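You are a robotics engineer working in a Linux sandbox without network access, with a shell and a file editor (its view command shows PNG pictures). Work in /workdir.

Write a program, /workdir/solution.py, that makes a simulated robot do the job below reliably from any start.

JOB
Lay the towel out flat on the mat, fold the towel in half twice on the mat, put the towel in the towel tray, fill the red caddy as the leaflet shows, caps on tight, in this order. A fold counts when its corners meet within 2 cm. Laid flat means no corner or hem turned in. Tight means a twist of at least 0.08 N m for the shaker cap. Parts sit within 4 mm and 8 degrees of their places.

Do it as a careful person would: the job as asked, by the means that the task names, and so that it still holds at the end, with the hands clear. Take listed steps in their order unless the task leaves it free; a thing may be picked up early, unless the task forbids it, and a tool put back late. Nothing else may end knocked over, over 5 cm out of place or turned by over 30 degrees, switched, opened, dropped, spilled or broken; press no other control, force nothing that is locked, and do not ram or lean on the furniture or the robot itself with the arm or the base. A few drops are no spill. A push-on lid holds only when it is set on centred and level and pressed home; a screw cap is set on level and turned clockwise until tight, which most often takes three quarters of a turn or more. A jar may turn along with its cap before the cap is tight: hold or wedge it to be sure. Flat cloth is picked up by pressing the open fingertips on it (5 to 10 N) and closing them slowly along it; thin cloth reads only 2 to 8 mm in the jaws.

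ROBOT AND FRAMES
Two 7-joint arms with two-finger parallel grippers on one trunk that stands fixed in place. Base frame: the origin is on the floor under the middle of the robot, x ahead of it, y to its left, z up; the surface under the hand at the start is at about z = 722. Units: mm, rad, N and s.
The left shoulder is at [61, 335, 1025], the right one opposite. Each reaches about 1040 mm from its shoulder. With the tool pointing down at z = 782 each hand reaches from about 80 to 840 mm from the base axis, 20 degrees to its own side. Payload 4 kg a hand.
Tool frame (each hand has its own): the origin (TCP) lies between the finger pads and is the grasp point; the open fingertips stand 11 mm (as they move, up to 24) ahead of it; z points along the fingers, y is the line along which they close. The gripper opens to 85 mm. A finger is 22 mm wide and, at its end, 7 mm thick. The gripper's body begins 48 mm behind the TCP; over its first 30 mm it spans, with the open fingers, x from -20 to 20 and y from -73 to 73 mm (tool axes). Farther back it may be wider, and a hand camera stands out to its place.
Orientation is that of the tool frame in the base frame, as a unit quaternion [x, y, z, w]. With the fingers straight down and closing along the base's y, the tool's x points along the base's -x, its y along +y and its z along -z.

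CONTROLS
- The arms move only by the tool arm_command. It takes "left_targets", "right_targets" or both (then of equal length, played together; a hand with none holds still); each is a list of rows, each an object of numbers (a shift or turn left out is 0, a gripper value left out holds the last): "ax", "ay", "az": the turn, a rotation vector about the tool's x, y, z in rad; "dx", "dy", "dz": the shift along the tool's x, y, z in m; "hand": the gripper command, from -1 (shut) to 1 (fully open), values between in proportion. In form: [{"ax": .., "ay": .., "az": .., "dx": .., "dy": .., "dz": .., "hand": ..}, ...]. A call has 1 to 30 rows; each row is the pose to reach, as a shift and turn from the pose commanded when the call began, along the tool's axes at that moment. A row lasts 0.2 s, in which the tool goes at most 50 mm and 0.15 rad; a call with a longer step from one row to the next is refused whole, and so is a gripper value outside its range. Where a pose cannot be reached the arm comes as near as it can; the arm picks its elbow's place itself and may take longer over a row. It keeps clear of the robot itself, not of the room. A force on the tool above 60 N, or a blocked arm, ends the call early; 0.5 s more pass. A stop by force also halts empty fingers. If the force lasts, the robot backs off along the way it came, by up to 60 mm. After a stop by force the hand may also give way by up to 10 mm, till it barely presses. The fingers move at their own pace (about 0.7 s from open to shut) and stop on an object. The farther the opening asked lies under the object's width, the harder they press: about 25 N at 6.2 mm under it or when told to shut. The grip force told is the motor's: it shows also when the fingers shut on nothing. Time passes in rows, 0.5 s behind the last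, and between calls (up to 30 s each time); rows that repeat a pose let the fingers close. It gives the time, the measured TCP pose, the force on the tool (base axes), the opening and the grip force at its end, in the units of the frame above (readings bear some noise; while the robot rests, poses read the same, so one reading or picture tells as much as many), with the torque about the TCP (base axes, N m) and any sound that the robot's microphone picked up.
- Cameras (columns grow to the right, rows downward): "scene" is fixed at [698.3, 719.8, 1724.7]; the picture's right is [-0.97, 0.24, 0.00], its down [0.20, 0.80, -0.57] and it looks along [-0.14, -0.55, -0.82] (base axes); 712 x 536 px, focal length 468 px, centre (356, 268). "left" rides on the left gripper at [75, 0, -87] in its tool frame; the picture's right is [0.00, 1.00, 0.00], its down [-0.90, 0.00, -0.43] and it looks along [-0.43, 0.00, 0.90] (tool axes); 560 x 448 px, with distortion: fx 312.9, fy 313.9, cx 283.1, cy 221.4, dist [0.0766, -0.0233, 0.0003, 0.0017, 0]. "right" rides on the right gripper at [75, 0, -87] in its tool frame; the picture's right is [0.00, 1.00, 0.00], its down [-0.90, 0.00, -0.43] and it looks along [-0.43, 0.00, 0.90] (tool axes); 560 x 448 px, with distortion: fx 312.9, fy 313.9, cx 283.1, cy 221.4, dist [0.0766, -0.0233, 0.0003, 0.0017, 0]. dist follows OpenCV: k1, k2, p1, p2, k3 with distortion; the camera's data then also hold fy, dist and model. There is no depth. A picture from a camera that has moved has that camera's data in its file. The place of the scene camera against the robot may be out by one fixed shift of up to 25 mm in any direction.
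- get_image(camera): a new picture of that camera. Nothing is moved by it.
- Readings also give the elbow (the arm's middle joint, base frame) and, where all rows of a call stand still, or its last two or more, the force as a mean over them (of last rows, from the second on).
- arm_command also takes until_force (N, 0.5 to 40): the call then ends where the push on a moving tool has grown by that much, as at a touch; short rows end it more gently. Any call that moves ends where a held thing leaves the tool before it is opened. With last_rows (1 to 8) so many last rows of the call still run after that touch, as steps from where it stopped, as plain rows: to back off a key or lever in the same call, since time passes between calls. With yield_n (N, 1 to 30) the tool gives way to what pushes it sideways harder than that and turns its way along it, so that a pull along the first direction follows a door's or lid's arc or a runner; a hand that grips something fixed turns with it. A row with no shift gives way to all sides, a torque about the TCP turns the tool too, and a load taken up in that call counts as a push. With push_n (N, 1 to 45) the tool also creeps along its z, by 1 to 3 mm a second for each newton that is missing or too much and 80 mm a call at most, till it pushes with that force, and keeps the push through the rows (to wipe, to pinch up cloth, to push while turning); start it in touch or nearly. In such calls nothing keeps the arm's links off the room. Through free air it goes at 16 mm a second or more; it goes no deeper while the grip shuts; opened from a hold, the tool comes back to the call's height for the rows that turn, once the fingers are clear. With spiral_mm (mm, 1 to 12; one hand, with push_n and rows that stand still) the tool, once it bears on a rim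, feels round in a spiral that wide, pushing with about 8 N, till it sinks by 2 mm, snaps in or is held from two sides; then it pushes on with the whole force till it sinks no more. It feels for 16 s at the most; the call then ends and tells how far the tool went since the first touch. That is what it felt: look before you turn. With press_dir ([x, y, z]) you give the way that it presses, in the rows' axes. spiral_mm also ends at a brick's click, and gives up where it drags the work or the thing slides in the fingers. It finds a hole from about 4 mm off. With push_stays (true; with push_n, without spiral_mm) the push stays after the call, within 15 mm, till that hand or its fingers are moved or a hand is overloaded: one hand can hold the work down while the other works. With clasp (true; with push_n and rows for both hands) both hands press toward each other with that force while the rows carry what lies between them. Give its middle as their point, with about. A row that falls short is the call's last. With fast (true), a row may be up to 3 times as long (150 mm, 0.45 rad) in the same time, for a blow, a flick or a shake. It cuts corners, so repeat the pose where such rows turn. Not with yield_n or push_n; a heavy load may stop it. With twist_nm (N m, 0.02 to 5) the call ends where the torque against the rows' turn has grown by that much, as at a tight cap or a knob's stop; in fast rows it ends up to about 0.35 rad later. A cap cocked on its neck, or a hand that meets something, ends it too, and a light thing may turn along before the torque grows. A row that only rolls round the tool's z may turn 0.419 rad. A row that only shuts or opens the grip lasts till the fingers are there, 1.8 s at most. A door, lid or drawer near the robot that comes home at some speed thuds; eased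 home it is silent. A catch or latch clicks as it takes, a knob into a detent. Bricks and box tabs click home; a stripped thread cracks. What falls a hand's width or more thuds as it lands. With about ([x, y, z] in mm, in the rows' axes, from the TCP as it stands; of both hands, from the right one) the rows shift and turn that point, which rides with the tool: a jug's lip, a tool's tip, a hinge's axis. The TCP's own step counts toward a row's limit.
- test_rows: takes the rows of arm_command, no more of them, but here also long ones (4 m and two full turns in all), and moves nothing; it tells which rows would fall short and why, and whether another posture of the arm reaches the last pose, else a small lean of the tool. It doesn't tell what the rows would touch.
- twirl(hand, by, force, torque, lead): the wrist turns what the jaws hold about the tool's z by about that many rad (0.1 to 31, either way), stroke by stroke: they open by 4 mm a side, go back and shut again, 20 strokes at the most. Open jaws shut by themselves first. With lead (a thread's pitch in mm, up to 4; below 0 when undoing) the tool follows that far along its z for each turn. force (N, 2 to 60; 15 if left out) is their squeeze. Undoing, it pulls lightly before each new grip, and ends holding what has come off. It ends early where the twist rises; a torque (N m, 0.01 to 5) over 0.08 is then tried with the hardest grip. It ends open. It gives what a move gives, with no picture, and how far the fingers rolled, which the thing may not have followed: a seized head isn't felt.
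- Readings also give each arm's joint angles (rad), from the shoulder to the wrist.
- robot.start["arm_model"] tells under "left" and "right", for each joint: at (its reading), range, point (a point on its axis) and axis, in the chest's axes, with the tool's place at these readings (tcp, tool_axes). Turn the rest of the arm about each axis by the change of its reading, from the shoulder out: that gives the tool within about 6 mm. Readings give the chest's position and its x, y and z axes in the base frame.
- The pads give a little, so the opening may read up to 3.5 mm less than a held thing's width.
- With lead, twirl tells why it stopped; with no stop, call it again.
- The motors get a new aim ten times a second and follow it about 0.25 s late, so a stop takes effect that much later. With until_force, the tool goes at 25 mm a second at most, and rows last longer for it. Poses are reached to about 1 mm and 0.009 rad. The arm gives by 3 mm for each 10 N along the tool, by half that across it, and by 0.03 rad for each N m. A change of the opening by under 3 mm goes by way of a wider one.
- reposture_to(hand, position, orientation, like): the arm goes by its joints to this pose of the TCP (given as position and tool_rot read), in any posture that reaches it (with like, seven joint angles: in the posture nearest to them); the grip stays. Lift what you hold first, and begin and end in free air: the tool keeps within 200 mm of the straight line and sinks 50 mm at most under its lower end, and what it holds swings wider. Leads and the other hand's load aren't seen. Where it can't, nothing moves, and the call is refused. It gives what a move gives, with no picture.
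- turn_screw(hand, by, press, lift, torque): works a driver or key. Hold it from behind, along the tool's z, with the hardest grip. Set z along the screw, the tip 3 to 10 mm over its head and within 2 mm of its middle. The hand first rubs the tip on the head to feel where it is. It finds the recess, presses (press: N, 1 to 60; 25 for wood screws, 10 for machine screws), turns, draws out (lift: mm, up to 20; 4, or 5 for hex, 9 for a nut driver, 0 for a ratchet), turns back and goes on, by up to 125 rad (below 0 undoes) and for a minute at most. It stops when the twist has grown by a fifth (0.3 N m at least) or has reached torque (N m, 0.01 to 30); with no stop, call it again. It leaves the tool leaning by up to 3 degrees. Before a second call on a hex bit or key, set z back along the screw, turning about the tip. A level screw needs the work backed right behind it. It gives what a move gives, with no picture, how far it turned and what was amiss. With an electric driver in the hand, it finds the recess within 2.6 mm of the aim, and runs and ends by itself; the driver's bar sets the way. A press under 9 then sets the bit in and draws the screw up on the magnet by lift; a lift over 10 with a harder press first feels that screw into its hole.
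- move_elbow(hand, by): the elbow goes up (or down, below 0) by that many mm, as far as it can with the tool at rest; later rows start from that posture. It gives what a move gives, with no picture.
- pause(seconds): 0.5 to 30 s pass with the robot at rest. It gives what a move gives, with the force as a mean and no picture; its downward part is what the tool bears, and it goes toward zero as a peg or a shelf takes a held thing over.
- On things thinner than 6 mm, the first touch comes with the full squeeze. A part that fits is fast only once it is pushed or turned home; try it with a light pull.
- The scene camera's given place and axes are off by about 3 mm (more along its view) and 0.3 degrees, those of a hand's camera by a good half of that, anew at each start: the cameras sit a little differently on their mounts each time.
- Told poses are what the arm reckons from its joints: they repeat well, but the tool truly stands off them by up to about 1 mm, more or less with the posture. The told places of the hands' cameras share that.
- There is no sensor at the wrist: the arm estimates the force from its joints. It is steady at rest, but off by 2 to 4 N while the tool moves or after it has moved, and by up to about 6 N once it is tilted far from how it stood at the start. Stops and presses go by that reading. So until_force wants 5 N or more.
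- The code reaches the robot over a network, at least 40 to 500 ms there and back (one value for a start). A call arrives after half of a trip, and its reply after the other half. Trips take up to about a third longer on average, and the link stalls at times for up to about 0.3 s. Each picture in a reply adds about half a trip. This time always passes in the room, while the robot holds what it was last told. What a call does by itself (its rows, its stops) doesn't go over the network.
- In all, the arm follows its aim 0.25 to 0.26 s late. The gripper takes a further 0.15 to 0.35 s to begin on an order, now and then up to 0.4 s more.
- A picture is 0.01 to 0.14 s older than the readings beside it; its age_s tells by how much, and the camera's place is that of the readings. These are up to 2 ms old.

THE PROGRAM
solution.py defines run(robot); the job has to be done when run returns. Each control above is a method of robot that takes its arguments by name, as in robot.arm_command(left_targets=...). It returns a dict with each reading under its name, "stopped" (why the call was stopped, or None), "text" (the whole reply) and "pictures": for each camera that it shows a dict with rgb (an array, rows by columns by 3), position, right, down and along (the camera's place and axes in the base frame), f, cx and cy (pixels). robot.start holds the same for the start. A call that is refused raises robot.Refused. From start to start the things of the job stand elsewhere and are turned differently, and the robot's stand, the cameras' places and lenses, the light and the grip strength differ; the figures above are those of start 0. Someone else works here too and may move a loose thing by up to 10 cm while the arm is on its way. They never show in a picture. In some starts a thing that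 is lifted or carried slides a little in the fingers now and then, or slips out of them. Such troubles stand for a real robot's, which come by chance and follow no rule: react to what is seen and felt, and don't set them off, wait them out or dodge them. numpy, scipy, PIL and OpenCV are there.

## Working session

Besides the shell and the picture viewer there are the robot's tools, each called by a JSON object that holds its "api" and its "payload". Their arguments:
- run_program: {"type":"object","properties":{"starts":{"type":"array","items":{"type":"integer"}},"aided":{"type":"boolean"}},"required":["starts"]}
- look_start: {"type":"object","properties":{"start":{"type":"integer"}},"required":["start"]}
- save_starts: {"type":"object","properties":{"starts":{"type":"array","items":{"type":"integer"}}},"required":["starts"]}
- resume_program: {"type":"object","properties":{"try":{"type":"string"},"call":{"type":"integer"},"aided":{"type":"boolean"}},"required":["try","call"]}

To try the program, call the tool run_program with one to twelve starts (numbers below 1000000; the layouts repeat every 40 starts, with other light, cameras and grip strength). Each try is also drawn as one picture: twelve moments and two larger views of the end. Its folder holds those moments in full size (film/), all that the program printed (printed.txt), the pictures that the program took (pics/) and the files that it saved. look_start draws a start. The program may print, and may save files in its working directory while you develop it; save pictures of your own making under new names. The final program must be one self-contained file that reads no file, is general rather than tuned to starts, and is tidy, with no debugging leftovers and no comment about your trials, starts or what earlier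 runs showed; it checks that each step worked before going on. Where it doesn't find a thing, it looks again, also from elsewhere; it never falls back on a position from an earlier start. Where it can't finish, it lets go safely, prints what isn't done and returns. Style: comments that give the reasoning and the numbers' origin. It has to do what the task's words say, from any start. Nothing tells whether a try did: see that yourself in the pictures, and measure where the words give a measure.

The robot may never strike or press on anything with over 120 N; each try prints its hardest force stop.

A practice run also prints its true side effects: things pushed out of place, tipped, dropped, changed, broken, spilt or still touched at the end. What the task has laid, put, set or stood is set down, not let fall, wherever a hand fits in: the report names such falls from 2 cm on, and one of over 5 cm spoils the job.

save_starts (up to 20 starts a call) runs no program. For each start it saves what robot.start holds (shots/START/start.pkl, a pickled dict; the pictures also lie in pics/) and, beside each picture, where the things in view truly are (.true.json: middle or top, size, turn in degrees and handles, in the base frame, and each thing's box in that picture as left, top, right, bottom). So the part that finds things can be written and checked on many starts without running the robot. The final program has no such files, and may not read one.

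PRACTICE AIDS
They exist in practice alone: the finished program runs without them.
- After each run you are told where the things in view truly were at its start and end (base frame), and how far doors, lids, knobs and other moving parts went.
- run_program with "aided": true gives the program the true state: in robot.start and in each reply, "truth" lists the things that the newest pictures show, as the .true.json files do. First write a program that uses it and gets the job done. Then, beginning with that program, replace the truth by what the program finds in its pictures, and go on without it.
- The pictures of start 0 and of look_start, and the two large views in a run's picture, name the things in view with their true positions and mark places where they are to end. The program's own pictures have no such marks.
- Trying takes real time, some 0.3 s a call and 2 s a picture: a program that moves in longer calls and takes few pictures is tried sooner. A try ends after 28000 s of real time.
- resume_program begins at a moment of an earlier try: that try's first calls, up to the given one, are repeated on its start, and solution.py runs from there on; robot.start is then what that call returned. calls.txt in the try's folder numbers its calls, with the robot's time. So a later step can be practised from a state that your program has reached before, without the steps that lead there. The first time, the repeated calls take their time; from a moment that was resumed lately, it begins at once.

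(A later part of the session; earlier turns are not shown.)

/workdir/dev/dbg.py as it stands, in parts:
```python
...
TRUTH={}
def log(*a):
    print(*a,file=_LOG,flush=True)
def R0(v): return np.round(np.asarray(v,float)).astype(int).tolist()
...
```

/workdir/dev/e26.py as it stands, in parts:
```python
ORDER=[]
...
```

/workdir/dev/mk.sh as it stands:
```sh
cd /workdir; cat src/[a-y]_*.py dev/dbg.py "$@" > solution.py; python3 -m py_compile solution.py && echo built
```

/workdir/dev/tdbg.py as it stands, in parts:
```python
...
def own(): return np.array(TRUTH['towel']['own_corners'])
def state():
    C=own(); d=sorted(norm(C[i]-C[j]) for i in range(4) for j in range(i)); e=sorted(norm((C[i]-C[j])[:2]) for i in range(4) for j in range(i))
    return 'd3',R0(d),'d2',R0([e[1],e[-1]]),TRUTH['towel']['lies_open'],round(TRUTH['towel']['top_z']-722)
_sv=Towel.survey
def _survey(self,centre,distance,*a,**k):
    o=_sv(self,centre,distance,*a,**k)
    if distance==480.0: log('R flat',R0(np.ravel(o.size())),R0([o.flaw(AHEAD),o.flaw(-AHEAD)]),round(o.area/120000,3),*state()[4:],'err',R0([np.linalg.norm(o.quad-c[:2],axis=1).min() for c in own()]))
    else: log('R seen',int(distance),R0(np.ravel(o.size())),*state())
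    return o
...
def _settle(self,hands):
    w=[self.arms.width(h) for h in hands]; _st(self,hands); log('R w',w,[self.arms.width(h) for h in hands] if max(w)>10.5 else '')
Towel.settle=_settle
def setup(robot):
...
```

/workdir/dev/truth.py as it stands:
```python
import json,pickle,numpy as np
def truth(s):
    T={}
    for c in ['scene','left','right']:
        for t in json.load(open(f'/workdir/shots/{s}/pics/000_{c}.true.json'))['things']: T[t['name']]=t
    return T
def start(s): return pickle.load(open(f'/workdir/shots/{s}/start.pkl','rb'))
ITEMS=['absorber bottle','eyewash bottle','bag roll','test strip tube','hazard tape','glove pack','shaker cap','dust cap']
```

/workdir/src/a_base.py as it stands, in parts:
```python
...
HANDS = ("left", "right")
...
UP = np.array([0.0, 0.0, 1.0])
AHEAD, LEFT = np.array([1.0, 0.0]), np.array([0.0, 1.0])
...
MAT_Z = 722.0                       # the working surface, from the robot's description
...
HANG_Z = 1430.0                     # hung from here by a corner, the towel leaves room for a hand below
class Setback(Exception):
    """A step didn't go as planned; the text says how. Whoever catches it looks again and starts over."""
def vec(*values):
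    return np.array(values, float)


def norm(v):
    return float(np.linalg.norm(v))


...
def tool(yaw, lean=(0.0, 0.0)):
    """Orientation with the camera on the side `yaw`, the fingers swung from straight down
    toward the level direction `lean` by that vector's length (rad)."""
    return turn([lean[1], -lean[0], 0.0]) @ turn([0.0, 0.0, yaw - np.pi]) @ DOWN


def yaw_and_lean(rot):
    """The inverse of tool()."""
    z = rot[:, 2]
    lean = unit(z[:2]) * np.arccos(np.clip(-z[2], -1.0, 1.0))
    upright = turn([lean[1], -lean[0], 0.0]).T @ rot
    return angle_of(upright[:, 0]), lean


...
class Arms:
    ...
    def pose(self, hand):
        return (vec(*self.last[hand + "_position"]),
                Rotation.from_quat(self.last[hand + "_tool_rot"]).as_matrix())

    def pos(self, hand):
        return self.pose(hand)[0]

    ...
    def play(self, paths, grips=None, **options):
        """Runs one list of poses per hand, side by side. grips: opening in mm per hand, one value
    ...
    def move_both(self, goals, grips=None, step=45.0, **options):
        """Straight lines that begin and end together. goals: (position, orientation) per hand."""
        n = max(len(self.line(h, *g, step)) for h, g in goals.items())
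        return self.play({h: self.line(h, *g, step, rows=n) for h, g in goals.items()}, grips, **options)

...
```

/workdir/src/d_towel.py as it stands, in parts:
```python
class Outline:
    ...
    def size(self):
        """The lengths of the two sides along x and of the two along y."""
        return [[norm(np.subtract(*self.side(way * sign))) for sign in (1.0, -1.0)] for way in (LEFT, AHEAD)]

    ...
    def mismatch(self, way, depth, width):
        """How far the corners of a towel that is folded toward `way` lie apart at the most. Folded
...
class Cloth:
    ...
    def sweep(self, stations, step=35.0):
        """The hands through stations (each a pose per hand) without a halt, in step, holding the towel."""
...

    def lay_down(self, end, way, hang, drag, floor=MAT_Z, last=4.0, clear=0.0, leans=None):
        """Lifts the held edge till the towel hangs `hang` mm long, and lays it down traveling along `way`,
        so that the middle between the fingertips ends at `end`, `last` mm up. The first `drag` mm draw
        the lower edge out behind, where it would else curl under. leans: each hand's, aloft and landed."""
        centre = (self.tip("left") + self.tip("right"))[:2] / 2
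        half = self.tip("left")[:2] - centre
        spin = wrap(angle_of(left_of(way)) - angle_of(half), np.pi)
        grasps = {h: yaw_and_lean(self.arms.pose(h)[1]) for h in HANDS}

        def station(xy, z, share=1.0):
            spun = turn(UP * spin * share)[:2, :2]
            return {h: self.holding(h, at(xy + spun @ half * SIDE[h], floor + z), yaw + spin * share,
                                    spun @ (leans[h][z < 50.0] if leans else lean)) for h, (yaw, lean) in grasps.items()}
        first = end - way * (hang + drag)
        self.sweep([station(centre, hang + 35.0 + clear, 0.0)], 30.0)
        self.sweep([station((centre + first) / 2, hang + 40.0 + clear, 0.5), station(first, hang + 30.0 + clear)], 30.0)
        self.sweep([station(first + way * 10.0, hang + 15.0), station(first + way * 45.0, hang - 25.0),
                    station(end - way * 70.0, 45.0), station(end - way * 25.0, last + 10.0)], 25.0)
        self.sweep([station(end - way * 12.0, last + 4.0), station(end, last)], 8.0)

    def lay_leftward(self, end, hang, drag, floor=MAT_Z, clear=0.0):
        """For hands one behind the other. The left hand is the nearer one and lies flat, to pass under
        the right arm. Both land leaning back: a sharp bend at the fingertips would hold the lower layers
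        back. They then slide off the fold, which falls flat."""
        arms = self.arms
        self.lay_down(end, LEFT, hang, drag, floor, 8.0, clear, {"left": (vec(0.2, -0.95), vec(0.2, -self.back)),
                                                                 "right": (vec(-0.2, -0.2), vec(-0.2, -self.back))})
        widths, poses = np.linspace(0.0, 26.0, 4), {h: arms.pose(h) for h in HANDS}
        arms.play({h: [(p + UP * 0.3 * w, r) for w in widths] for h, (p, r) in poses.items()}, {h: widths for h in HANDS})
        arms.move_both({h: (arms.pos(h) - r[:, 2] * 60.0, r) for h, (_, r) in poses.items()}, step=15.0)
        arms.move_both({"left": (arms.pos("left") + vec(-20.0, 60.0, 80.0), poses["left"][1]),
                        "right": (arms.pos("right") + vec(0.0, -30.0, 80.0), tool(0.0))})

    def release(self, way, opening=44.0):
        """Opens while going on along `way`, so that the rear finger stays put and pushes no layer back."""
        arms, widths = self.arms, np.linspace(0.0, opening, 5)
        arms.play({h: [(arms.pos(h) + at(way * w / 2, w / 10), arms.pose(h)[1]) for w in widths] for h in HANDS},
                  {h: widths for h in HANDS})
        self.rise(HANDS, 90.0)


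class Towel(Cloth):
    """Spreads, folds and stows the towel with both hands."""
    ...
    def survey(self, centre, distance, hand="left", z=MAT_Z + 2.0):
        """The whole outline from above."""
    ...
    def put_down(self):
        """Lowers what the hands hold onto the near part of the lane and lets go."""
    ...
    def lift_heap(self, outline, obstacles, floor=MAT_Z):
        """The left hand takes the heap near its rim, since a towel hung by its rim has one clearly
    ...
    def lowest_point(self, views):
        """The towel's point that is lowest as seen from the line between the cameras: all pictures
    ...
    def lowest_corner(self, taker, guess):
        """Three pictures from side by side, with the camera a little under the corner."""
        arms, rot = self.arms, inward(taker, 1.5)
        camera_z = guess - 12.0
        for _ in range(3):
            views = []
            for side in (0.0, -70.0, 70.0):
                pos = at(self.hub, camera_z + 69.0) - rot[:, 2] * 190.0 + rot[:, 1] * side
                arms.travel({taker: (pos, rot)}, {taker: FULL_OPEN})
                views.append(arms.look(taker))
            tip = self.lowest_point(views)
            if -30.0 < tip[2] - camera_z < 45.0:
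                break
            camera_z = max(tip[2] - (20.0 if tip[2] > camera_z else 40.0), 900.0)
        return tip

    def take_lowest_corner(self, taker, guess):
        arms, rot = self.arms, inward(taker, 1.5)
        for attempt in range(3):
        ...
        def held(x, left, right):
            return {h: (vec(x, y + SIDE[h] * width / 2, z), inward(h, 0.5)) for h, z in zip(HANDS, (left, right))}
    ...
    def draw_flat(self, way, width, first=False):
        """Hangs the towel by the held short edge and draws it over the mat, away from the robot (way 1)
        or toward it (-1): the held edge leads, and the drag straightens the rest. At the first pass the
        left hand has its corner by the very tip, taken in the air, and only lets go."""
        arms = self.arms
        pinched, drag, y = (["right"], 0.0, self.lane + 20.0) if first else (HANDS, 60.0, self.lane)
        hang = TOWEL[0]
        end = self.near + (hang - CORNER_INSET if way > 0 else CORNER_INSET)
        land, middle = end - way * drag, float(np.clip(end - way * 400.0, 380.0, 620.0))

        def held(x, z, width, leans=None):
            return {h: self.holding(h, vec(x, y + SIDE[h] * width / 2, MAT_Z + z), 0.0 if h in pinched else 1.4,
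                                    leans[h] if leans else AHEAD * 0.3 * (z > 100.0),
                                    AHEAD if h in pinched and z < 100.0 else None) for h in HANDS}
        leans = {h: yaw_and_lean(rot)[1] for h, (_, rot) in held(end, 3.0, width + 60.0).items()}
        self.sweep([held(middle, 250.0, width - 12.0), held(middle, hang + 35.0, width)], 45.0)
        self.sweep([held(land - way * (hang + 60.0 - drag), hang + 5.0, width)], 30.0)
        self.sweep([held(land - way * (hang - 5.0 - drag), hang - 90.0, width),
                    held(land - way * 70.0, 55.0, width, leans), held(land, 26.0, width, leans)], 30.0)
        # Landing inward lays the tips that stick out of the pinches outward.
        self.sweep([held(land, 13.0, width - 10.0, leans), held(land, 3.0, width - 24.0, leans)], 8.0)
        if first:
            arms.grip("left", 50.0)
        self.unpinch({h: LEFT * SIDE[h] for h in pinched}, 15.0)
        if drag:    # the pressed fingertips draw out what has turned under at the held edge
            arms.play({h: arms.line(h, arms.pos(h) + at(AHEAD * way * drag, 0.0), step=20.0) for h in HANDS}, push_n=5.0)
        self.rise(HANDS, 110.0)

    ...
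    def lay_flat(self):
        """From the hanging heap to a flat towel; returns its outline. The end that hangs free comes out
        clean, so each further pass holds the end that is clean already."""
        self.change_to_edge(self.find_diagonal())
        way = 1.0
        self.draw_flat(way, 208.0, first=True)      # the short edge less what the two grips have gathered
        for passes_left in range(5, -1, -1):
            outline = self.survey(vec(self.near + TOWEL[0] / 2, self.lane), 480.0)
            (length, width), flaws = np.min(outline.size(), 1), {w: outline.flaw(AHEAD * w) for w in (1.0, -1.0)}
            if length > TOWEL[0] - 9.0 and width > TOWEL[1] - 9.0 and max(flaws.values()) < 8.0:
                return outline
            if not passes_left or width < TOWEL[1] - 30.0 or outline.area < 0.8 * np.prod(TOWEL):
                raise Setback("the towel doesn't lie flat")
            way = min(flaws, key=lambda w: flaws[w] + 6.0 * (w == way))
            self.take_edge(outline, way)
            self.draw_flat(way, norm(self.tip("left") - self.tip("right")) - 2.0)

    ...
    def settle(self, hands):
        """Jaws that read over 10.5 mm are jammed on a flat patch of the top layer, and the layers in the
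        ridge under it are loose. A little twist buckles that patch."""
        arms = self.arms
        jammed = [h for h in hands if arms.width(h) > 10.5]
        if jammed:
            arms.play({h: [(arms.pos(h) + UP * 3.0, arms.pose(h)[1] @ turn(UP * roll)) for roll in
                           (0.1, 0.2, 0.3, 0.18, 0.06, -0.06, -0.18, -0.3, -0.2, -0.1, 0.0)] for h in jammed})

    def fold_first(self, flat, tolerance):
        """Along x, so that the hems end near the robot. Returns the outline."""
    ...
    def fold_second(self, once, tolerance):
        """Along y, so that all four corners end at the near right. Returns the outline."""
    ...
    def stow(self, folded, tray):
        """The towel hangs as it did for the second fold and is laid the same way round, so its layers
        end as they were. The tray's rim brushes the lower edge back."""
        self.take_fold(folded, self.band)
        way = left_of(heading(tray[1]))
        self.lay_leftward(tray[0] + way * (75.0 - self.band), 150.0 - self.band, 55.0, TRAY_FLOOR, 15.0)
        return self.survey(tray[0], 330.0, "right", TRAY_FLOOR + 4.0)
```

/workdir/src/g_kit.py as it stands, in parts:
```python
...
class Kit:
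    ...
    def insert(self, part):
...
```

```bash
cd /workdir && python3 - <<'F'
s=open('src/d_towel.py').read()
def rep(a,b):
    global s
    assert s.count(a)==1,(a,s.count(a))
    s=s.replace(a,b)
rep('''clear=0.0, leans=None):''','''clear=0.0, lean=None):''')
rep('''curl under. leans: each hand's, aloft and landed."""''','''curl under. lean(hand, xy, z): how the fingers
        lean on the way, if not as they took the towel."""''')
rep('''                                    spun @ (leans[h][z < 50.0] if leans else lean)) for h, (yaw, lean) in grasps.items()}''',
'''                                    spun @ (lean(h, xy, z) if lean else own)) for h, (yaw, own) in grasps.items()}''')
a=s.index("    def lay_leftward"); b=s.index("    def release(self")
s=s[:a]+'''    def lay_leftward(self, end, hang, drag, floor=MAT_Z, clear=0.0):
        """For hands one behind the other. The left hand is the nearer one: aloft it lies the flatter the
        further right it is, to pass under the right arm. Both land leaning back, since a sharp bend at the
        fingertips would hold the lower layers back. They then slide off the fold, which falls flat."""
        def lean(hand, xy, z):
            aloft = np.clip(0.5 - xy[1] / 900.0, 0.55, 1.0) if hand == "left" else 0.2
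            return vec(0.25 if hand == "left" else -0.12, -aloft if z > 50.0 else -self.back)
        arms, widths = self.arms, np.linspace(0.0, 26.0, 4)
        self.lay_down(end, LEFT, hang, drag, floor, 8.0, clear, lean)
        poses = {h: arms.pose(h) for h in HANDS}
        arms.play({h: [(p + UP * 0.3 * w, r) for w in widths] for h, (p, r) in poses.items()}, {h: widths for h in HANDS})
        arms.move_both({h: (arms.pos(h) - r[:, 2] * 45.0, r) for h, (_, r) in poses.items()}, step=15.0)
        arms.move_both({"left": (arms.pos("left") + vec(-20.0, 60.0, 90.0), poses["left"][1]),
                        "right": (arms.pos("right") + vec(0.0, -40.0, 90.0), tool(0.0))})

'''+s[b:]
rep('''        leans = {h: yaw_and_lean(rot)[1] for h, (_, rot) in held(end, 3.0, width + 60.0).items()}
        self.sweep([held(middle, 250.0, width - 12.0), held(middle, hang + 35.0, width)], 45.0)
        self.sweep([held(land - way * (hang + 60.0 - drag), hang + 5.0, width)], 30.0)
        self.sweep([held(land - way * (hang - 5.0 - drag), hang - 90.0, width),
                    held(land - way * 70.0, 55.0, width, leans), held(land, 26.0, width, leans)], 30.0)
''','''        self.sweep([held(middle, 250.0, width - 12.0), held(middle, hang + 35.0, width - 4.0)], 45.0)
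        # A taut edge lets the towel hang without pleats.
        arms.move_both(held(middle, hang + 35.0, 262.0 if first else width + 35.0), step=4.0, until_force=6.0)
        width = norm(self.tip("left") - self.tip("right")) - 5.0
        leans = {h: yaw_and_lean(rot)[1] for h, (_, rot) in held(end, 3.0, width + 60.0).items()}
        start = end - way * (hang + 60.0)
        self.sweep([held(start, hang + 5.0, width)], 30.0)
        # The hem first brushes the mat, which turns it back. Coming down steeply it would curl under.
        self.sweep([held(start + way * 8.0, hang - 12.0, width), held(start + way * 50.0, hang - 38.0, width),
                    held(start + way * 110.0, hang - 115.0, width),
                    held(land - way * 70.0, 55.0, width, leans), held(land, 26.0, width, leans)], 30.0)
''')
rep("self.draw_flat(way, 208.0, first=True) ","self.draw_flat(way, 194.0, first=True) ")
rep('''"""Jaws that read over 10.5 mm are jammed''','''"""Four layers read under 5 mm. Jaws that read over 6 are jammed''')
rep("arms.width(h) > 10.5]","arms.width(h) > 6.0]")
rep('''            tip = self.lowest_point(views)
''','''            try:
                tip = self.lowest_point(views)
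            except Setback:     # a towel that is still folded hangs short
                camera_z, tip = min(camera_z + 130.0, HANG_Z - 150.0), None
                continue
''')
rep('''            camera_z = max(tip[2] - (20.0 if tip[2] > camera_z else 40.0), 900.0)
        return tip
''','''            camera_z = max(tip[2] - (20.0 if tip[2] > camera_z else 40.0), 900.0)
        if tip is None:
            raise Setback("the hanging towel isn't in view")
        return tip
''')
open('src/d_towel.py','w').write(s)
s=open('dev/tdbg.py').read()
s=s.replace("max(w)>10.5","max(w)>6")
s=s.replace("    else: log('R seen',int(distance),R0(np.ravel(o.size())),*state())","    else: log('R seen',int(distance),R0(np.ravel(o.size())),*(stack() if distance<400 else state()))")
s=s.replace("_sv=Towel.survey","""ORDER=[0,1,2,3]
def stack():
    C=own(); d=max(norm(a-b) for a in C for b in C)
    if d>200:
        right=sorted(np.argsort(C[:,1])[:2],key=lambda i:-C[i,2]); left=[min((j for j in range(4) if j not in right),key=lambda j:abs(norm(FLAT[0][j]-FLAT[0][i])-295)) for i in right]
        far=[FLAT[0][i][0]>FLAT[0][:,0].mean() for i in right]
        if far[0]: right=right[::-1]; left=left[::-1]
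        ORDER[:]=[left[0],left[1],right[1],right[0]]
        return ['pairs',R0((C[left[1]]-C[left[0]])[:2]),R0((C[right[1]]-C[right[0]])[:2])]
    C=C[ORDER]; return [round(d),str(R0(C[:,:2]-C[:,:2].mean(0))).replace(', ',','),'dz',R0(np.ptp(C[:,2])),'top',round(TRUTH['towel']['top_z']-722)]
FLAT=[None]
_sv=Towel.survey""")
s=s.replace("    if distance==480.0: log(","    if distance==480.0: FLAT[0]=own()\n    if distance==480.0: log(")
open('dev/tdbg.py','w').write(s)
F
cat > dev/e20.py <<'E'
def body(robot):
    A,T,K,heap,tray=setup(robot); log('R mat',R0(T.mat))
    done=0
    for k in range(4):
        try:
            o=T.survey(heap,420.0,z=735.0)
            T.lift_heap(o,np.zeros((0,3)))
            o=T.stow(T.fold_second(T.fold_first(T.lay_flat(),60.0),60.0),tray); o.mismatch(LEFT,148.0,200.0); return
        except Setback as e:
            log('R SETBACK',e); T.put_down(); heap=vec(T.near+190,T.lane)
E
bash dev/mk.sh dev/tdbg.py dev/e20.py; python3 - <<'F'
import sys; sys.path.insert(0,'/workdir/dev')
from truth import truth
for k in range(40):
    t=truth(k); print(k,[int(v) for v in t['mat']['top'][:2]],end='; ')
F
```

```text
built
0 [650, 5]; 1 [650, 5]; 2 [600, 5]; 3 [600, 55]; 4 [550, 55]; 5 [500, 5]; 6 [600, 5]; 7 [600, 5]; 8 [600, 5]; 9 [600, 5]; 10 [600, 5]; 11 [650, 5]; 12 [650, 5]; 13 [500, 5]; 14 [600, 105]; 15 [550, 5]; 16 [600, 5]; 17 [550, 5]; 18 [600, 5]; 19 [600, 5]; 20 [600, 5]; 21 [600, 5]; 22 [600, 5]; 23 [600, 5]; 24 [600, 5]; 25 [500, 5]; 26 [550, 55]; 27 [600, 55]; 28 [600, 5]; 29 [600, 5]; 30 [600, 55]; 31 [650, 55]; 32 [650, 105]; 33 [600, 5]; 34 [500, 5]; 35 [500, 55]; 36 [600, 5]; 37 [600, 5]; 38 [500, 55]; 39 [600, 5]; 
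```

{"api": "run_program", "payload": {"starts": [0,1,13,14,25,30,32,33,36,47,50,58], "aided": true}}

```text
start 0: the program ran to its end; ended at 305 s after 126 calls; force stops 0; side effects: none; picture: runs/053_start0/film.png
truly, at the start (base frame, mm): towel middle [850.0, 152.0, 740.0], its own corners [[795.0, 213.0, 723.0], [898.0, 227.0, 723.0], [889.0, 139.0, 754.0], [771.0, 48.0, 723.0]], 30% lying open; mat top [650.0, 5.0, 722.0], turned -90.0 degrees; tray top [560.0, -390.0, 724.0], turned -90.0 degrees; spill kit caddy middle [448.0, 384.0, 736.0], turned -92.0 degrees; absorber bottle middle [869.0, 449.0, 757.0], turned 42.0 degrees; eyewash bottle middle [611.0, 376.0, 757.0], turned 120.0 degrees; bag roll middle [719.0, 213.0, 757.0], turned 67.0 degrees; test strip tube middle [697.0, 548.0, 750.0], turned -3.0 degrees; hazard tape middle [697.0, 366.0, 729.0], turned 6.0 degrees; glove pack middle [549.0, 237.0, 752.0], turned -119.0 degrees; shaker cap middle [634.0, 449.0, 727.0], turned -110.0 degrees; dust cap middle [640.0, 544.0, 730.0], turned 150.0 degrees
truly, at the end (base frame, mm): towel middle [584.0, -410.0, 735.0], its own corners [[468.0, -469.0, 725.0], [483.0, -474.0, 725.0], [578.0, -411.0, 725.0], [588.0, -406.0, 725.0]], 27% lying open; mat top [650.0, 5.0, 722.0], turned -90.0 degrees; tray top [560.0, -390.0, 724.0], turned -90.0 degrees; spill kit caddy middle [448.0, 384.0, 736.0], turned -92.0 degrees; absorber bottle middle [869.0, 449.0, 757.0], turned 42.0 degrees; eyewash bottle middle [611.0, 376.0, 757.0], turned 120.0 degrees; bag roll middle [719.0, 213.0, 757.0], turned 67.0 degrees; test strip tube middle [697.0, 548.0, 750.0], turned -3.0 degrees; hazard tape middle [697.0, 366.0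, 729.0], turned 6.0 degrees; glove pack middle [549.0, 237.0, 752.0], turned -119.0 degrees; shaker cap middle [634.0, 449.0, 727.0], turned -110.0 degrees; dust cap middle [640.0, 544.0, 730.0], turned 150.0 degrees; towel tray middle [560.0, -390.0, 735.0], turned -90.0 degrees

start 1: the program ran to its end; ended at 370 s after 163 calls; force stops 0; side effects: none; picture: runs/053_start1/film.png
truly, at the start (base frame, mm): towel middle [773.0, 80.0, 743.0], its own corners [[738.0, 155.0, 725.0], [832.0, 108.0, 728.0], [798.0, 44.0, 767.0], [674.0, -12.0, 723.0]], 27% lying open; mat top [650.0, 5.0, 722.0], turned -90.0 degrees; tray top [560.0, -390.0, 724.0], turned -90.0 degrees; spill kit caddy middle [492.0, 299.0, 738.0], turned -126.0 degrees; absorber bottle middle [862.0, 295.0, 757.0], turned 87.0 degrees; eyewash bottle middle [719.0, 444.0, 757.0], turned -5.0 degrees; bag roll middle [774.0, 395.0, 755.0], turned -167.0 degrees; test strip tube middle [630.0, 402.0, 750.0], turned -101.0 degrees; hazard tape middle [661.0, 311.0, 729.0], turned 166.0 degrees; glove pack middle [814.0, 521.0, 750.0], turned 11.0 degrees; shaker cap middle [547.0, 494.0, 727.0], turned 113.0 degrees; dust cap middle [628.0, 224.0, 732.0], turned 76.0 degrees; towel tray middle [560.0, -390.0, 735.0], turned -90.0 degrees
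truly, at the end (base frame, mm): towel middle [581.0, -410.0, 740.0], its own corners [[475.0, -480.0, 725.0], [485.0, -476.0, 727.0], [603.0, -435.0, 725.0], [572.0, -451.0, 725.0]], 24% lying open; mat top [650.0, 5.0, 722.0], turned -90.0 degrees; tray top [560.0, -390.0, 724.0], turned -90.0 degrees; spill kit caddy middle [492.0, 299.0, 738.0], turned -126.0 degrees; absorber bottle middle [862.0, 295.0, 757.0], turned 87.0 degrees; eyewash bottle middle [719.0, 444.0, 757.0], turned -5.0 degrees; bag roll middle [774.0, 395.0, 755.0], turned -167.0 degrees; test strip tube middle [630.0, 402.0, 750.0], turned -101.0 degrees; hazard tape middle [661.0, 311.0, 729.0], turned 166.0 degrees; glove pack middle [814.0, 521.0, 750.0], turned 11.0 degrees; shaker cap middle [547.0, 494.0, 727.0], turned 113.0 degrees; dust cap middle [628.0, 224.0, 732.0], turned 76.0 degrees; towel tray middle [560.0, -390.0, 735.0], turned -90.0 degrees; lockout padlock middle [490.0, -743.0, 755.0], turned -8.0 degrees; pocket lamp middle [573.0, -758.0, 753.0], turned -90.0 degrees; leaflet middle [901.0, -416.0, 804.0], turned -90.0 degrees

start 13: the program ran to its end; ended at 409 s after 222 calls; force stops 0; side effects: none; picture: runs/053_start13/film.png
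truly, at the start (base frame, mm): towel middle [655.0, 200.0, 741.0], its own corners [[585.0, 239.0, 723.0], [691.0, 276.0, 726.0], [715.0, 212.0, 743.0], [595.0, 60.0, 723.0]], 29% lying open; mat top [500.0, 5.0, 722.0], turned -90.0 degrees; tray top [410.0, -390.0, 724.0], turned -90.0 degrees; spill kit caddy middle [309.0, 363.0, 736.0], turned -87.0 degrees; absorber bottle middle [727.0, 312.0, 757.0], turned 139.0 degrees; eyewash bottle middle [643.0, 549.0, 757.0], turned 50.0 degrees; bag roll middle [485.0, 322.0, 755.0], turned -156.0 degrees; test strip tube middle [615.0, 465.0, 750.0], turned 8.0 degrees; hazard tape middle [621.0, 346.0, 729.0], turned 171.0 degrees; glove pack middle [443.0, 182.0, 752.0], turned 169.0 degrees; shaker cap middle [498.0, 487.0, 727.0], turned -117.0 degrees; dust cap middle [470.0, 404.0, 730.0], turned -107.0 degrees
truly, at the end (base frame, mm): towel middle [407.0, -402.0, 728.0], its own corners [[315.0, -479.0, 726.0], [320.0, -481.0, 728.0], [307.0, -462.0, 728.0], [314.0, -471.0, 725.0]], 27% lying open; mat top [500.0, 5.0, 722.0], turned -90.0 degrees; tray top [410.0, -390.0, 724.0], turned -90.0 degrees; spill kit caddy middle [309.0, 363.0, 736.0], turned -87.0 degrees; absorber bottle middle [727.0, 312.0, 757.0], turned 139.0 degrees; eyewash bottle middle [643.0, 549.0, 757.0], turned 50.0 degrees; bag roll middle [485.0, 322.0, 755.0], turned -156.0 degrees; test strip tube middle [615.0, 465.0, 750.0], turned 8.0 degrees; hazard tape middle [621.0, 346.0, 729.0], turned 171.0 degrees; glove pack middle [443.0, 182.0, 752.0], turned 169.0 degrees; shaker cap middle [498.0, 487.0, 727.0], turned -117.0 degrees; dust cap middle [470.0, 404.0, 730.0], turned -107.0 degrees; towel tray middle [410.0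, -390.0, 735.0], turned -90.0 degrees; lockout padlock middle [340.0, -743.0, 755.0], turned -8.0 degrees; leaflet middle [746.0, -422.0, 804.0], turned -91.0 degrees

start 14: the program ran to its end; ended at 305 s after 137 calls; force stops 0; side effects: none; picture: runs/053_start14/film.png
truly, at the start (base frame, mm): towel middle [747.0, 207.0, 740.0], its own corners [[707.0, 252.0, 723.0], [811.0, 253.0, 731.0], [778.0, 194.0, 752.0], [642.0, 101.0, 723.0]], 27% lying open; mat top [600.0, 105.0, 722.0], turned -90.0 degrees; tray top [510.0, -290.0, 724.0], turned -90.0 degrees; spill kit caddy middle [508.0, 307.0, 738.0], turned -141.0 degrees; absorber bottle middle [627.0, 465.0, 757.0], turned 61.0 degrees; eyewash bottle middle [379.0, 590.0, 757.0], turned -78.0 degrees; bag roll middle [663.0, 271.0, 757.0], turned 88.0 degrees; test strip tube middle [369.0, 405.0, 750.0], turned 119.0 degrees; hazard tape middle [855.0, 511.0, 729.0], turned 47.0 degrees; glove pack middle [807.0, 383.0, 751.0], turned 74.0 degrees; shaker cap middle [686.0, 383.0, 727.0], turned -13.0 degrees; dust cap middle [678.0, 568.0, 730.0], turned 23.0 degrees
truly, at the end (base frame, mm): towel middle [512.0, -309.0, 729.0], its own corners [[412.0, -375.0, 725.0], [413.0, -365.0, 731.0], [456.0, -398.0, 764.0], [421.0, -385.0, 733.0]], 29% lying open; mat top [600.0, 105.0, 722.0], turned -90.0 degrees; tray top [510.0, -290.0, 724.0], turned -90.0 degrees; spill kit caddy middle [508.0, 307.0, 738.0], turned -141.0 degrees; absorber bottle middle [627.0, 465.0, 757.0], turned 61.0 degrees; eyewash bottle middle [379.0, 590.0, 757.0], turned -78.0 degrees; bag roll middle [663.0, 271.0, 757.0], turned 88.0 degrees; test strip tube middle [369.0, 405.0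, 750.0], turned 119.0 degrees; hazard tape middle [855.0, 511.0, 729.0], turned 47.0 degrees; glove pack middle [807.0, 383.0, 751.0], turned 74.0 degrees; shaker cap middle [686.0, 383.0, 727.0], turned -13.0 degrees; dust cap middle [678.0, 568.0, 730.0], turned 23.0 degrees; towel tray middle [510.0, -290.0, 735.0], turned -90.0 degrees; lockout padlock middle [440.0, -643.0, 755.0], turned -8.0 degrees; leaflet middle [816.0, -318.0, 804.0], turned -91.0 degrees; pocket lamp middle [523.0, -658.0, 753.0], turned -90.0 degrees

start 25: the program ran to its end; ended at 852 s after 389 calls; force stops 0; side effects: none; picture: runs/053_start25/film.png
truly, at the start (base frame, mm): towel middle [661.0, 81.0, 741.0], its own corners [[633.0, 163.0, 726.0], [719.0, 104.0, 723.0], [773.0, 0.0, 723.0], [561.0, 1.0, 723.0]], 31% lying open; mat top [500.0, 5.0, 722.0], turned -90.0 degrees; tray top [410.0, -390.0, 724.0], turned -90.0 degrees; spill kit caddy middle [383.0, 272.0, 738.0], turned 107.0 degrees; absorber bottle middle [779.0, 361.0, 757.0], turned 99.0 degrees; eyewash bottle middle [459.0, 419.0, 757.0], turned -31.0 degrees; bag roll middle [324.0, 459.0, 755.0], turned 87.0 degrees; test strip tube middle [526.0, 299.0, 750.0], turned 159.0 degrees; hazard tape middle [654.0, 278.0, 731.0], turned 41.0 degrees; glove pack middle [267.0, 464.0, 750.0], turned 139.0 degrees; shaker cap middle [632.0, 390.0, 727.0], turned -176.0 degrees; dust cap middle [640.0, 507.0, 730.0], turned 12.0 degrees
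truly, at the end (base frame, mm): towel middle [490.0, -145.0, 742.0], its own corners [[531.0, -221.0, 723.0], [425.0, -158.0, 730.0], [439.0, -182.0, 723.0], [584.0, -216.0, 730.0]], 17% lying open; mat top [500.0, 5.0, 722.0], turned -90.0 degrees; tray top [410.0, -390.0, 724.0], turned -90.0 degrees; spill kit caddy middle [383.0, 272.0, 738.0], turned 107.0 degrees; absorber bottle middle [779.0, 361.0, 757.0], turned 99.0 degrees; eyewash bottle middle [459.0, 419.0, 757.0], turned -31.0 degrees; bag roll middle [324.0, 459.0, 755.0], turned 87.0 degrees; test strip tube middle [526.0, 299.0, 750.0], turned 159.0 degrees; hazard tape middle [654.0, 278.0, 731.0], turned 41.0 degrees; glove pack middle [267.0, 464.0, 750.0], turned 139.0 degrees; shaker cap middle [632.0, 390.0, 727.0], turned -176.0 degrees; dust cap middle [640.0, 507.0, 730.0], turned 12.0 degrees; towel tray middle [410.0, -390.0, 735.0], turned -90.0 degrees; leaflet middle [799.0, -435.0, 804.0], turned -97.0 degrees

start 30: the program ran to its end; ended at 657 s after 298 calls; force stops 0; side effects: none; picture: runs/053_start30/film.png
truly, at the start (base frame, mm): towel middle [751.0, 167.0, 741.0], its own corners [[702.0, 232.0, 723.0], [813.0, 223.0, 723.0], [786.0, 137.0, 753.0], [613.0, 77.0, 723.0]], 31% lying open; mat top [600.0, 55.0, 722.0], turned -90.0 degrees; tray top [510.0, -340.0, 724.0], turned -90.0 degrees; spill kit caddy middle [428.0, 457.0, 736.0], turned -102.0 degrees; absorber bottle middle [817.0, 404.0, 757.0], turned -77.0 degrees; eyewash bottle middle [714.0, 555.0, 757.0], turned 75.0 degrees; bag roll middle [583.0, 391.0, 755.0], turned -41.0 degrees; test strip tube middle [463.0, 239.0, 752.0], turned -103.0 degrees; hazard tape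 middle [570.0, 585.0, 729.0], turned -23.0 degrees; glove pack middle [579.0, 462.0, 750.0], turned -42.0 degrees; shaker cap middle [644.0, 209.0, 729.0], turned -122.0 degrees; dust cap middle [696.0, 340.0, 730.0], turned 82.0 degrees; towel tray middle [510.0, -340.0, 735.0], turned -90.0 degrees
truly, at the end (base frame, mm): towel middle [566.0, -22.0, 726.0], its own corners [[736.0, -188.0, 723.0], [757.0, 77.0, 749.0], [389.0, 72.0, 725.0], [351.0, -121.0, 725.0]], 80% lying open; mat top [600.0, 55.0, 722.0], turned -90.0 degrees; tray top [510.0, -340.0, 724.0], turned -90.0 degrees; spill kit caddy middle [428.0, 457.0, 736.0], turned -102.0 degrees; absorber bottle middle [817.0, 404.0, 757.0], turned -77.0 degrees; eyewash bottle middle [714.0, 555.0, 757.0], turned 75.0 degrees; bag roll middle [583.0, 391.0, 755.0], turned -41.0 degrees; test strip tube middle [463.0, 239.0, 752.0], turned -103.0 degrees; hazard tape middle [570.0, 585.0, 729.0], turned -23.0 degrees; glove pack middle [579.0, 462.0, 750.0], turned -42.0 degrees; shaker cap middle [644.0, 209.0, 729.0], turned -122.0 degrees; dust cap middle [696.0, 340.0, 730.0], turned 82.0 degrees; towel tray middle [510.0, -340.0, 735.0], turned -90.0 degrees; lockout padlock middle [440.0, -693.0, 755.0], turned -8.0 degrees; pocket lamp middle [523.0, -708.0, 753.0], turned -90.0 degrees

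start 32: the program ran to its end; ended at 299 s after 135 calls; force stops 0; side effects: none; picture: runs/053_start32/film.png
truly, at the start (base frame, mm): towel middle [856.0, 262.0, 741.0], its own corners [[813.0, 313.0, 723.0], [918.0, 324.0, 723.0], [889.0, 218.0, 759.0], [730.0, 187.0, 723.0]], 29% lying open; mat top [650.0, 105.0, 722.0], turned -90.0 degrees; tray top [560.0, -290.0, 724.0], turned -90.0 degrees; spill kit caddy middle [458.0, 593.0, 736.0], turned -79.0 degrees; absorber bottle middle [689.0, 655.0, 757.0], turned 165.0 degrees; eyewash bottle middle [644.0, 386.0, 757.0], turned 165.0 degrees; bag roll middle [672.0, 552.0, 755.0], turned -104.0 degrees; test strip tube middle [492.0, 385.0, 750.0], turned 87.0 degrees; hazard tape middle [779.0, 336.0, 731.0], turned -10.0 degrees; glove pack middle [429.0, 436.0, 750.0], turned -140.0 degrees; shaker cap middle [546.0, 347.0, 729.0], turned 37.0 degrees; dust cap middle [678.0, 440.0, 730.0], turned -178.0 degrees
truly, at the end (base frame, mm): towel middle [565.0, -295.0, 731.0], its own corners [[480.0, -355.0, 725.0], [463.0, -352.0, 727.0], [470.0, -366.0, 725.0], [481.0, -366.0, 725.0]], 26% lying open; mat top [650.0, 105.0, 722.0], turned -90.0 degrees; tray top [560.0, -290.0, 724.0], turned -90.0 degrees; spill kit caddy middle [458.0, 593.0, 736.0], turned -79.0 degrees; absorber bottle middle [689.0, 655.0, 757.0], turned 165.0 degrees; eyewash bottle middle [644.0, 386.0, 757.0], turned 165.0 degrees; bag roll middle [672.0, 552.0, 755.0], turned -104.0 degrees; test strip tube middle [492.0, 385.0, 750.0], turned 87.0 degrees; hazard tape middle [779.0, 336.0, 731.0], turned -10.0 degrees; glove pack middle [429.0, 436.0, 750.0], turned -140.0 degrees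; shaker cap middle [546.0, 347.0, 729.0], turned 37.0 degrees; dust cap middle [678.0, 440.0, 730.0], turned -178.0 degrees; towel tray middle [560.0, -290.0, 735.0], turned -90.0 degrees; lockout padlock middle [490.0, -643.0, 755.0], turned -8.0 degrees; pocket lamp middle [573.0, -658.0, 753.0], turned -90.0 degrees; leaflet middle [899.0, -315.0, 804.0], turned -90.0 degrees

start 33: the program ran to its end; ended at 300 s after 138 calls; force stops 0; side effects: none; picture: runs/053_start33/film.png
truly, at the start (base frame, mm): towel middle [726.0, 143.0, 741.0], its own corners [[688.0, 221.0, 724.0], [793.0, 186.0, 727.0], [771.0, 120.0, 751.0], [602.0, 68.0, 723.0]], 29% lying open; mat top [600.0, 5.0, 722.0], turned -90.0 degrees; tray top [510.0, -390.0, 724.0], turned -90.0 degrees; spill kit caddy middle [407.0, 414.0, 736.0], turned -95.0 degrees; absorber bottle middle [543.0, 345.0, 757.0], turned 128.0 degrees; eyewash bottle middle [630.0, 492.0, 757.0], turned -85.0 degrees; bag roll middle [527.0, 561.0, 755.0], turned -170.0 degrees; test strip tube middle [631.0, 406.0, 750.0], turned 55.0 degrees; hazard tape middle [717.0, 450.0, 729.0], turned 165.0 degrees; glove pack middle [644.0, 342.0, 750.0], turned -156.0 degrees; shaker cap middle [503.0, 196.0, 729.0], turned -33.0 degrees; towel tray middle [510.0, -390.0, 735.0], turned -90.0 degrees
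truly, at the end (base frame, mm): towel middle [547.0, -417.0, 737.0], its own corners [[417.0, -482.0, 726.0], [410.0, -456.0, 726.0], [590.0, -410.0, 725.0], [606.0, -378.0, 725.0]], 28% lying open; mat top [600.0, 5.0, 722.0], turned -90.0 degrees; tray top [510.0, -390.0, 724.0], turned -90.0 degrees; spill kit caddy middle [407.0, 414.0, 736.0], turned -95.0 degrees; absorber bottle middle [543.0, 345.0, 757.0], turned 128.0 degrees; eyewash bottle middle [630.0, 492.0, 757.0], turned -85.0 degrees; bag roll middle [527.0, 561.0, 755.0], turned -170.0 degrees; test strip tube middle [631.0, 406.0, 750.0], turned 55.0 degrees; hazard tape middle [717.0, 450.0, 729.0], turned 165.0 degrees; glove pack middle [644.0, 342.0, 750.0], turned -156.0 degrees; shaker cap middle [503.0, 196.0, 729.0], turned -33.0 degrees; dust cap middle [745.0, 150.0, 732.0], turned 38.0 degrees; towel tray middle [510.0, -390.0, 735.0], turned -90.0 degrees

start 36: the program ran to its end; ended at 614 s after 302 calls; force stops 0; side effects: none; picture: runs/053_start36/film.png
truly, at the start (base frame, mm): towel middle [778.0, 141.0, 739.0], its own corners [[746.0, 223.0, 723.0], [861.0, 184.0, 723.0], [795.0, 115.0, 759.0], [658.0, 99.0, 723.0]], 30% lying open; mat top [600.0, 5.0, 722.0], turned -90.0 degrees; tray top [510.0, -390.0, 724.0], turned -90.0 degrees; spill kit caddy middle [474.0, 345.0, 737.0], turned -100.0 degrees; absorber bottle middle [661.0, 189.0, 759.0], turned 160.0 degrees; eyewash bottle middle [512.0, 561.0, 757.0], turned -64.0 degrees; bag roll middle [600.0, 419.0, 755.0], turned -9.0 degrees; test strip tube middle [669.0, 289.0, 750.0], turned -13.0 degrees; hazard tape middle [831.0, 327.0, 729.0], turned 134.0 degrees; glove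 pack middle [650.0, 357.0, 750.0], turned -126.0 degrees; shaker cap middle [756.0, 320.0, 727.0], turned -7.0 degrees; dust cap middle [736.0, 438.0, 730.0], turned -85.0 degrees
truly, at the end (base frame, mm): towel middle [526.0, -413.0, 737.0], its own corners [[405.0, -464.0, 725.0], [434.0, -475.0, 725.0], [509.0, -421.0, 725.0], [513.0, -436.0, 725.0]], 27% lying open; mat top [600.0, 5.0, 722.0], turned -90.0 degrees; tray top [510.0, -390.0, 724.0], turned -90.0 degrees; spill kit caddy middle [474.0, 345.0, 737.0], turned -100.0 degrees; absorber bottle middle [661.0, 189.0, 759.0], turned 160.0 degrees; eyewash bottle middle [512.0, 561.0, 757.0], turned -64.0 degrees; bag roll middle [600.0, 419.0, 755.0], turned -9.0 degrees; test strip tube middle [669.0, 289.0, 750.0], turned -13.0 degrees; hazard tape middle [831.0, 327.0, 729.0], turned 134.0 degrees; glove pack middle [650.0, 357.0, 750.0], turned -126.0 degrees; shaker cap middle [756.0, 320.0, 727.0], turned -7.0 degrees; dust cap middle [736.0, 438.0, 730.0], turned -85.0 degrees; towel tray middle [510.0, -390.0, 735.0], turned -90.0 degrees; lockout padlock middle [440.0, -743.0, 755.0], turned -8.0 degrees

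start 47: the program ran to its end; ended at 298 s after 119 calls; force stops 0; side effects: none; picture: runs/053_start47/film.png
truly, at the start (base frame, mm): towel middle [827.0, 97.0, 737.0], its own corners [[784.0, 151.0, 723.0], [883.0, 137.0, 721.0], [845.0, 71.0, 763.0], [695.0, -9.0, 723.0]], 34% lying open; mat top [600.0, 5.0, 722.0], turned -90.0 degrees; tray top [510.0, -390.0, 724.0], turned -90.0 degrees; spill kit caddy middle [425.0, 488.0, 736.0], turned 70.0 degrees; absorber bottle middle [824.0, 383.0, 757.0], turned 133.0 degrees; eyewash bottle middle [806.0, 298.0, 757.0], turned 26.0 degrees; bag roll middle [683.0, 412.0, 755.0], turned -2.0 degrees; test strip tube middle [627.0, 297.0, 750.0], turned 115.0 degrees; hazard tape middle [716.0, 282.0, 731.0], turned -86.0 degrees; glove pack middle [577.0, 356.0, 750.0], turned 153.0 degrees; shaker cap middle [610.0, 432.0, 727.0], turned 118.0 degrees; dust cap middle [659.0, 355.0, 730.0], turned 137.0 degrees; towel tray middle [510.0, -390.0, 735.0], turned -90.0 degrees
truly, at the end (base frame, mm): towel middle [501.0, -399.0, 727.0], its own corners [[409.0, -468.0, 725.0], [397.0, -457.0, 730.0], [400.0, -461.0, 727.0], [407.0, -468.0, 727.0]], 27% lying open; mat top [600.0, 5.0, 722.0], turned -90.0 degrees; tray top [510.0, -390.0, 724.0], turned -90.0 degrees; spill kit caddy middle [425.0, 488.0, 736.0], turned 70.0 degrees; absorber bottle middle [824.0, 383.0, 757.0], turned 133.0 degrees; eyewash bottle middle [806.0, 298.0, 757.0], turned 26.0 degrees; bag roll middle [683.0, 412.0, 755.0], turned -2.0 degrees; test strip tube middle [627.0, 297.0, 750.0], turned 115.0 degrees; hazard tape middle [716.0, 282.0, 731.0], turned -86.0 degrees; glove pack middle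 [577.0, 356.0, 750.0], turned 153.0 degrees; shaker cap middle [610.0, 432.0, 727.0], turned 118.0 degrees; dust cap middle [659.0, 355.0, 730.0], turned 137.0 degrees; towel tray middle [510.0, -390.0, 735.0], turned -90.0 degrees; lockout padlock middle [440.0, -743.0, 755.0], turned -8.0 degrees; leaflet middle [849.0, -415.0, 804.0], turned -90.0 degrees

start 50: the program ran to its end; ended at 308 s after 135 calls; force stops 0; side effects: none; picture: runs/053_start50/film.png
truly, at the start (base frame, mm): towel middle [685.0, 140.0, 743.0], its own corners [[641.0, 212.0, 723.0], [746.0, 192.0, 733.0], [724.0, 144.0, 760.0], [604.0, 42.0, 725.0]], 24% lying open; mat top [600.0, 5.0, 722.0], turned -90.0 degrees; tray top [510.0, -390.0, 724.0], turned -90.0 degrees; spill kit caddy middle [430.0, 446.0, 736.0], turned -89.0 degrees; absorber bottle middle [680.0, 283.0, 759.0], turned 126.0 degrees; eyewash bottle middle [714.0, 394.0, 757.0], turned -126.0 degrees; bag roll middle [678.0, 553.0, 755.0], turned -75.0 degrees; test strip tube middle [588.0, 332.0, 750.0], turned -141.0 degrees; hazard tape middle [811.0, 352.0, 729.0], turned 99.0 degrees; glove pack middle [616.0, 404.0, 750.0], turned -115.0 degrees; shaker cap middle [529.0, 232.0, 729.0], turned 126.0 degrees; dust cap middle [545.0, 536.0, 730.0], turned -143.0 degrees; towel tray middle [510.0, -390.0, 735.0], turned -90.0 degrees
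truly, at the end (base frame, mm): towel middle [506.0, -400.0, 729.0], its own corners [[408.0, -460.0, 725.0], [399.0, -449.0, 729.0], [400.0, -460.0, 726.0], [410.0, -462.0, 726.0]], 25% lying open; mat top [600.0, 5.0, 722.0], turned -90.0 degrees; tray top [510.0, -390.0, 724.0], turned -90.0 degrees; spill kit caddy middle [430.0, 446.0, 736.0], turned -89.0 degrees; absorber bottle middle [680.0, 283.0, 759.0], turned 126.0 degrees; eyewash bottle middle [714.0, 394.0, 757.0], turned -126.0 degrees; bag roll middle [678.0, 553.0, 755.0], turned -75.0 degrees; test strip tube middle [588.0, 332.0, 750.0], turned -141.0 degrees; hazard tape middle [811.0, 352.0, 729.0], turned 99.0 degrees; glove pack middle [616.0, 404.0, 750.0], turned -115.0 degrees; shaker cap middle [529.0, 232.0, 729.0], turned 126.0 degrees; dust cap middle [545.0, 536.0, 730.0], turned -143.0 degrees; towel tray middle [510.0, -390.0, 735.0], turned -90.0 degrees; lockout padlock middle [440.0, -743.0, 755.0], turned -8.0 degrees; pocket lamp middle [523.0, -758.0, 753.0], turned -90.0 degrees; leaflet middle [849.0, -415.0, 804.0], turned -90.0 degrees

start 58: the program ran to its end; ended at 434 s after 182 calls; force stops 0; side effects: sk cloth is still touched; picture: runs/053_start58/film.png
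truly, at the start (base frame, mm): towel middle [742.0, 134.0, 739.0], its own corners [[700.0, 191.0, 723.0], [806.0, 162.0, 723.0], [793.0, 112.0, 737.0], [599.0, 59.0, 723.0]], 31% lying open; mat top [600.0, 5.0, 722.0], turned -90.0 degrees; tray top [510.0, -390.0, 724.0], turned -90.0 degrees; spill kit caddy middle [395.0, 357.0, 736.0], turned -91.0 degrees; absorber bottle middle [559.0, 444.0, 757.0], turned -112.0 degrees; eyewash bottle middle [747.0, 298.0, 757.0], turned -8.0 degrees; bag roll middle [752.0, 488.0, 755.0], turned -99.0 degrees; test strip tube middle [507.0, 565.0, 750.0], turned -132.0 degrees; hazard tape middle [599.0, 370.0, 729.0], turned -95.0 degrees; glove pack middle [603.0, 240.0, 752.0], turned -131.0 degrees; shaker cap middle [708.0, 558.0, 727.0], turned -67.0 degrees; dust cap middle [511.0, 298.0, 730.0], turned 180.0 degrees; towel tray middle [510.0, -390.0, 735.0], turned -90.0 degrees
truly, at the end (base frame, mm): towel middle [417.0, -463.0, 907.0], its own corners [[369.0, -546.0, 951.0], [408.0, -481.0, 1090.0], [446.0, -477.0, 737.0], [431.0, -356.0, 725.0]], 13% lying open; mat top [600.0, 5.0, 722.0], turned -90.0 degrees; tray top [510.0, -390.0, 724.0], turned -90.0 degrees; spill kit caddy middle [395.0, 357.0, 736.0], turned -91.0 degrees; absorber bottle middle [559.0, 444.0, 757.0], turned -112.0 degrees; eyewash bottle middle [747.0, 298.0, 757.0], turned -8.0 degrees; bag roll middle [752.0, 488.0, 755.0], turned -99.0 degrees; test strip tube middle [507.0, 565.0, 750.0], turned -132.0 degrees; hazard tape middle [599.0, 370.0, 729.0], turned -95.0 degrees; glove pack middle [603.0, 240.0, 752.0], turned -131.0 degrees; shaker cap middle [708.0, 558.0, 727.0], turned -67.0 degrees; dust cap middle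 [511.0, 298.0, 730.0], turned 180.0 degrees; towel tray middle [510.0, -390.0, 735.0], turned -90.0 degrees; lockout padlock middle [440.0, -743.0, 755.0], turned -8.0 degrees
```

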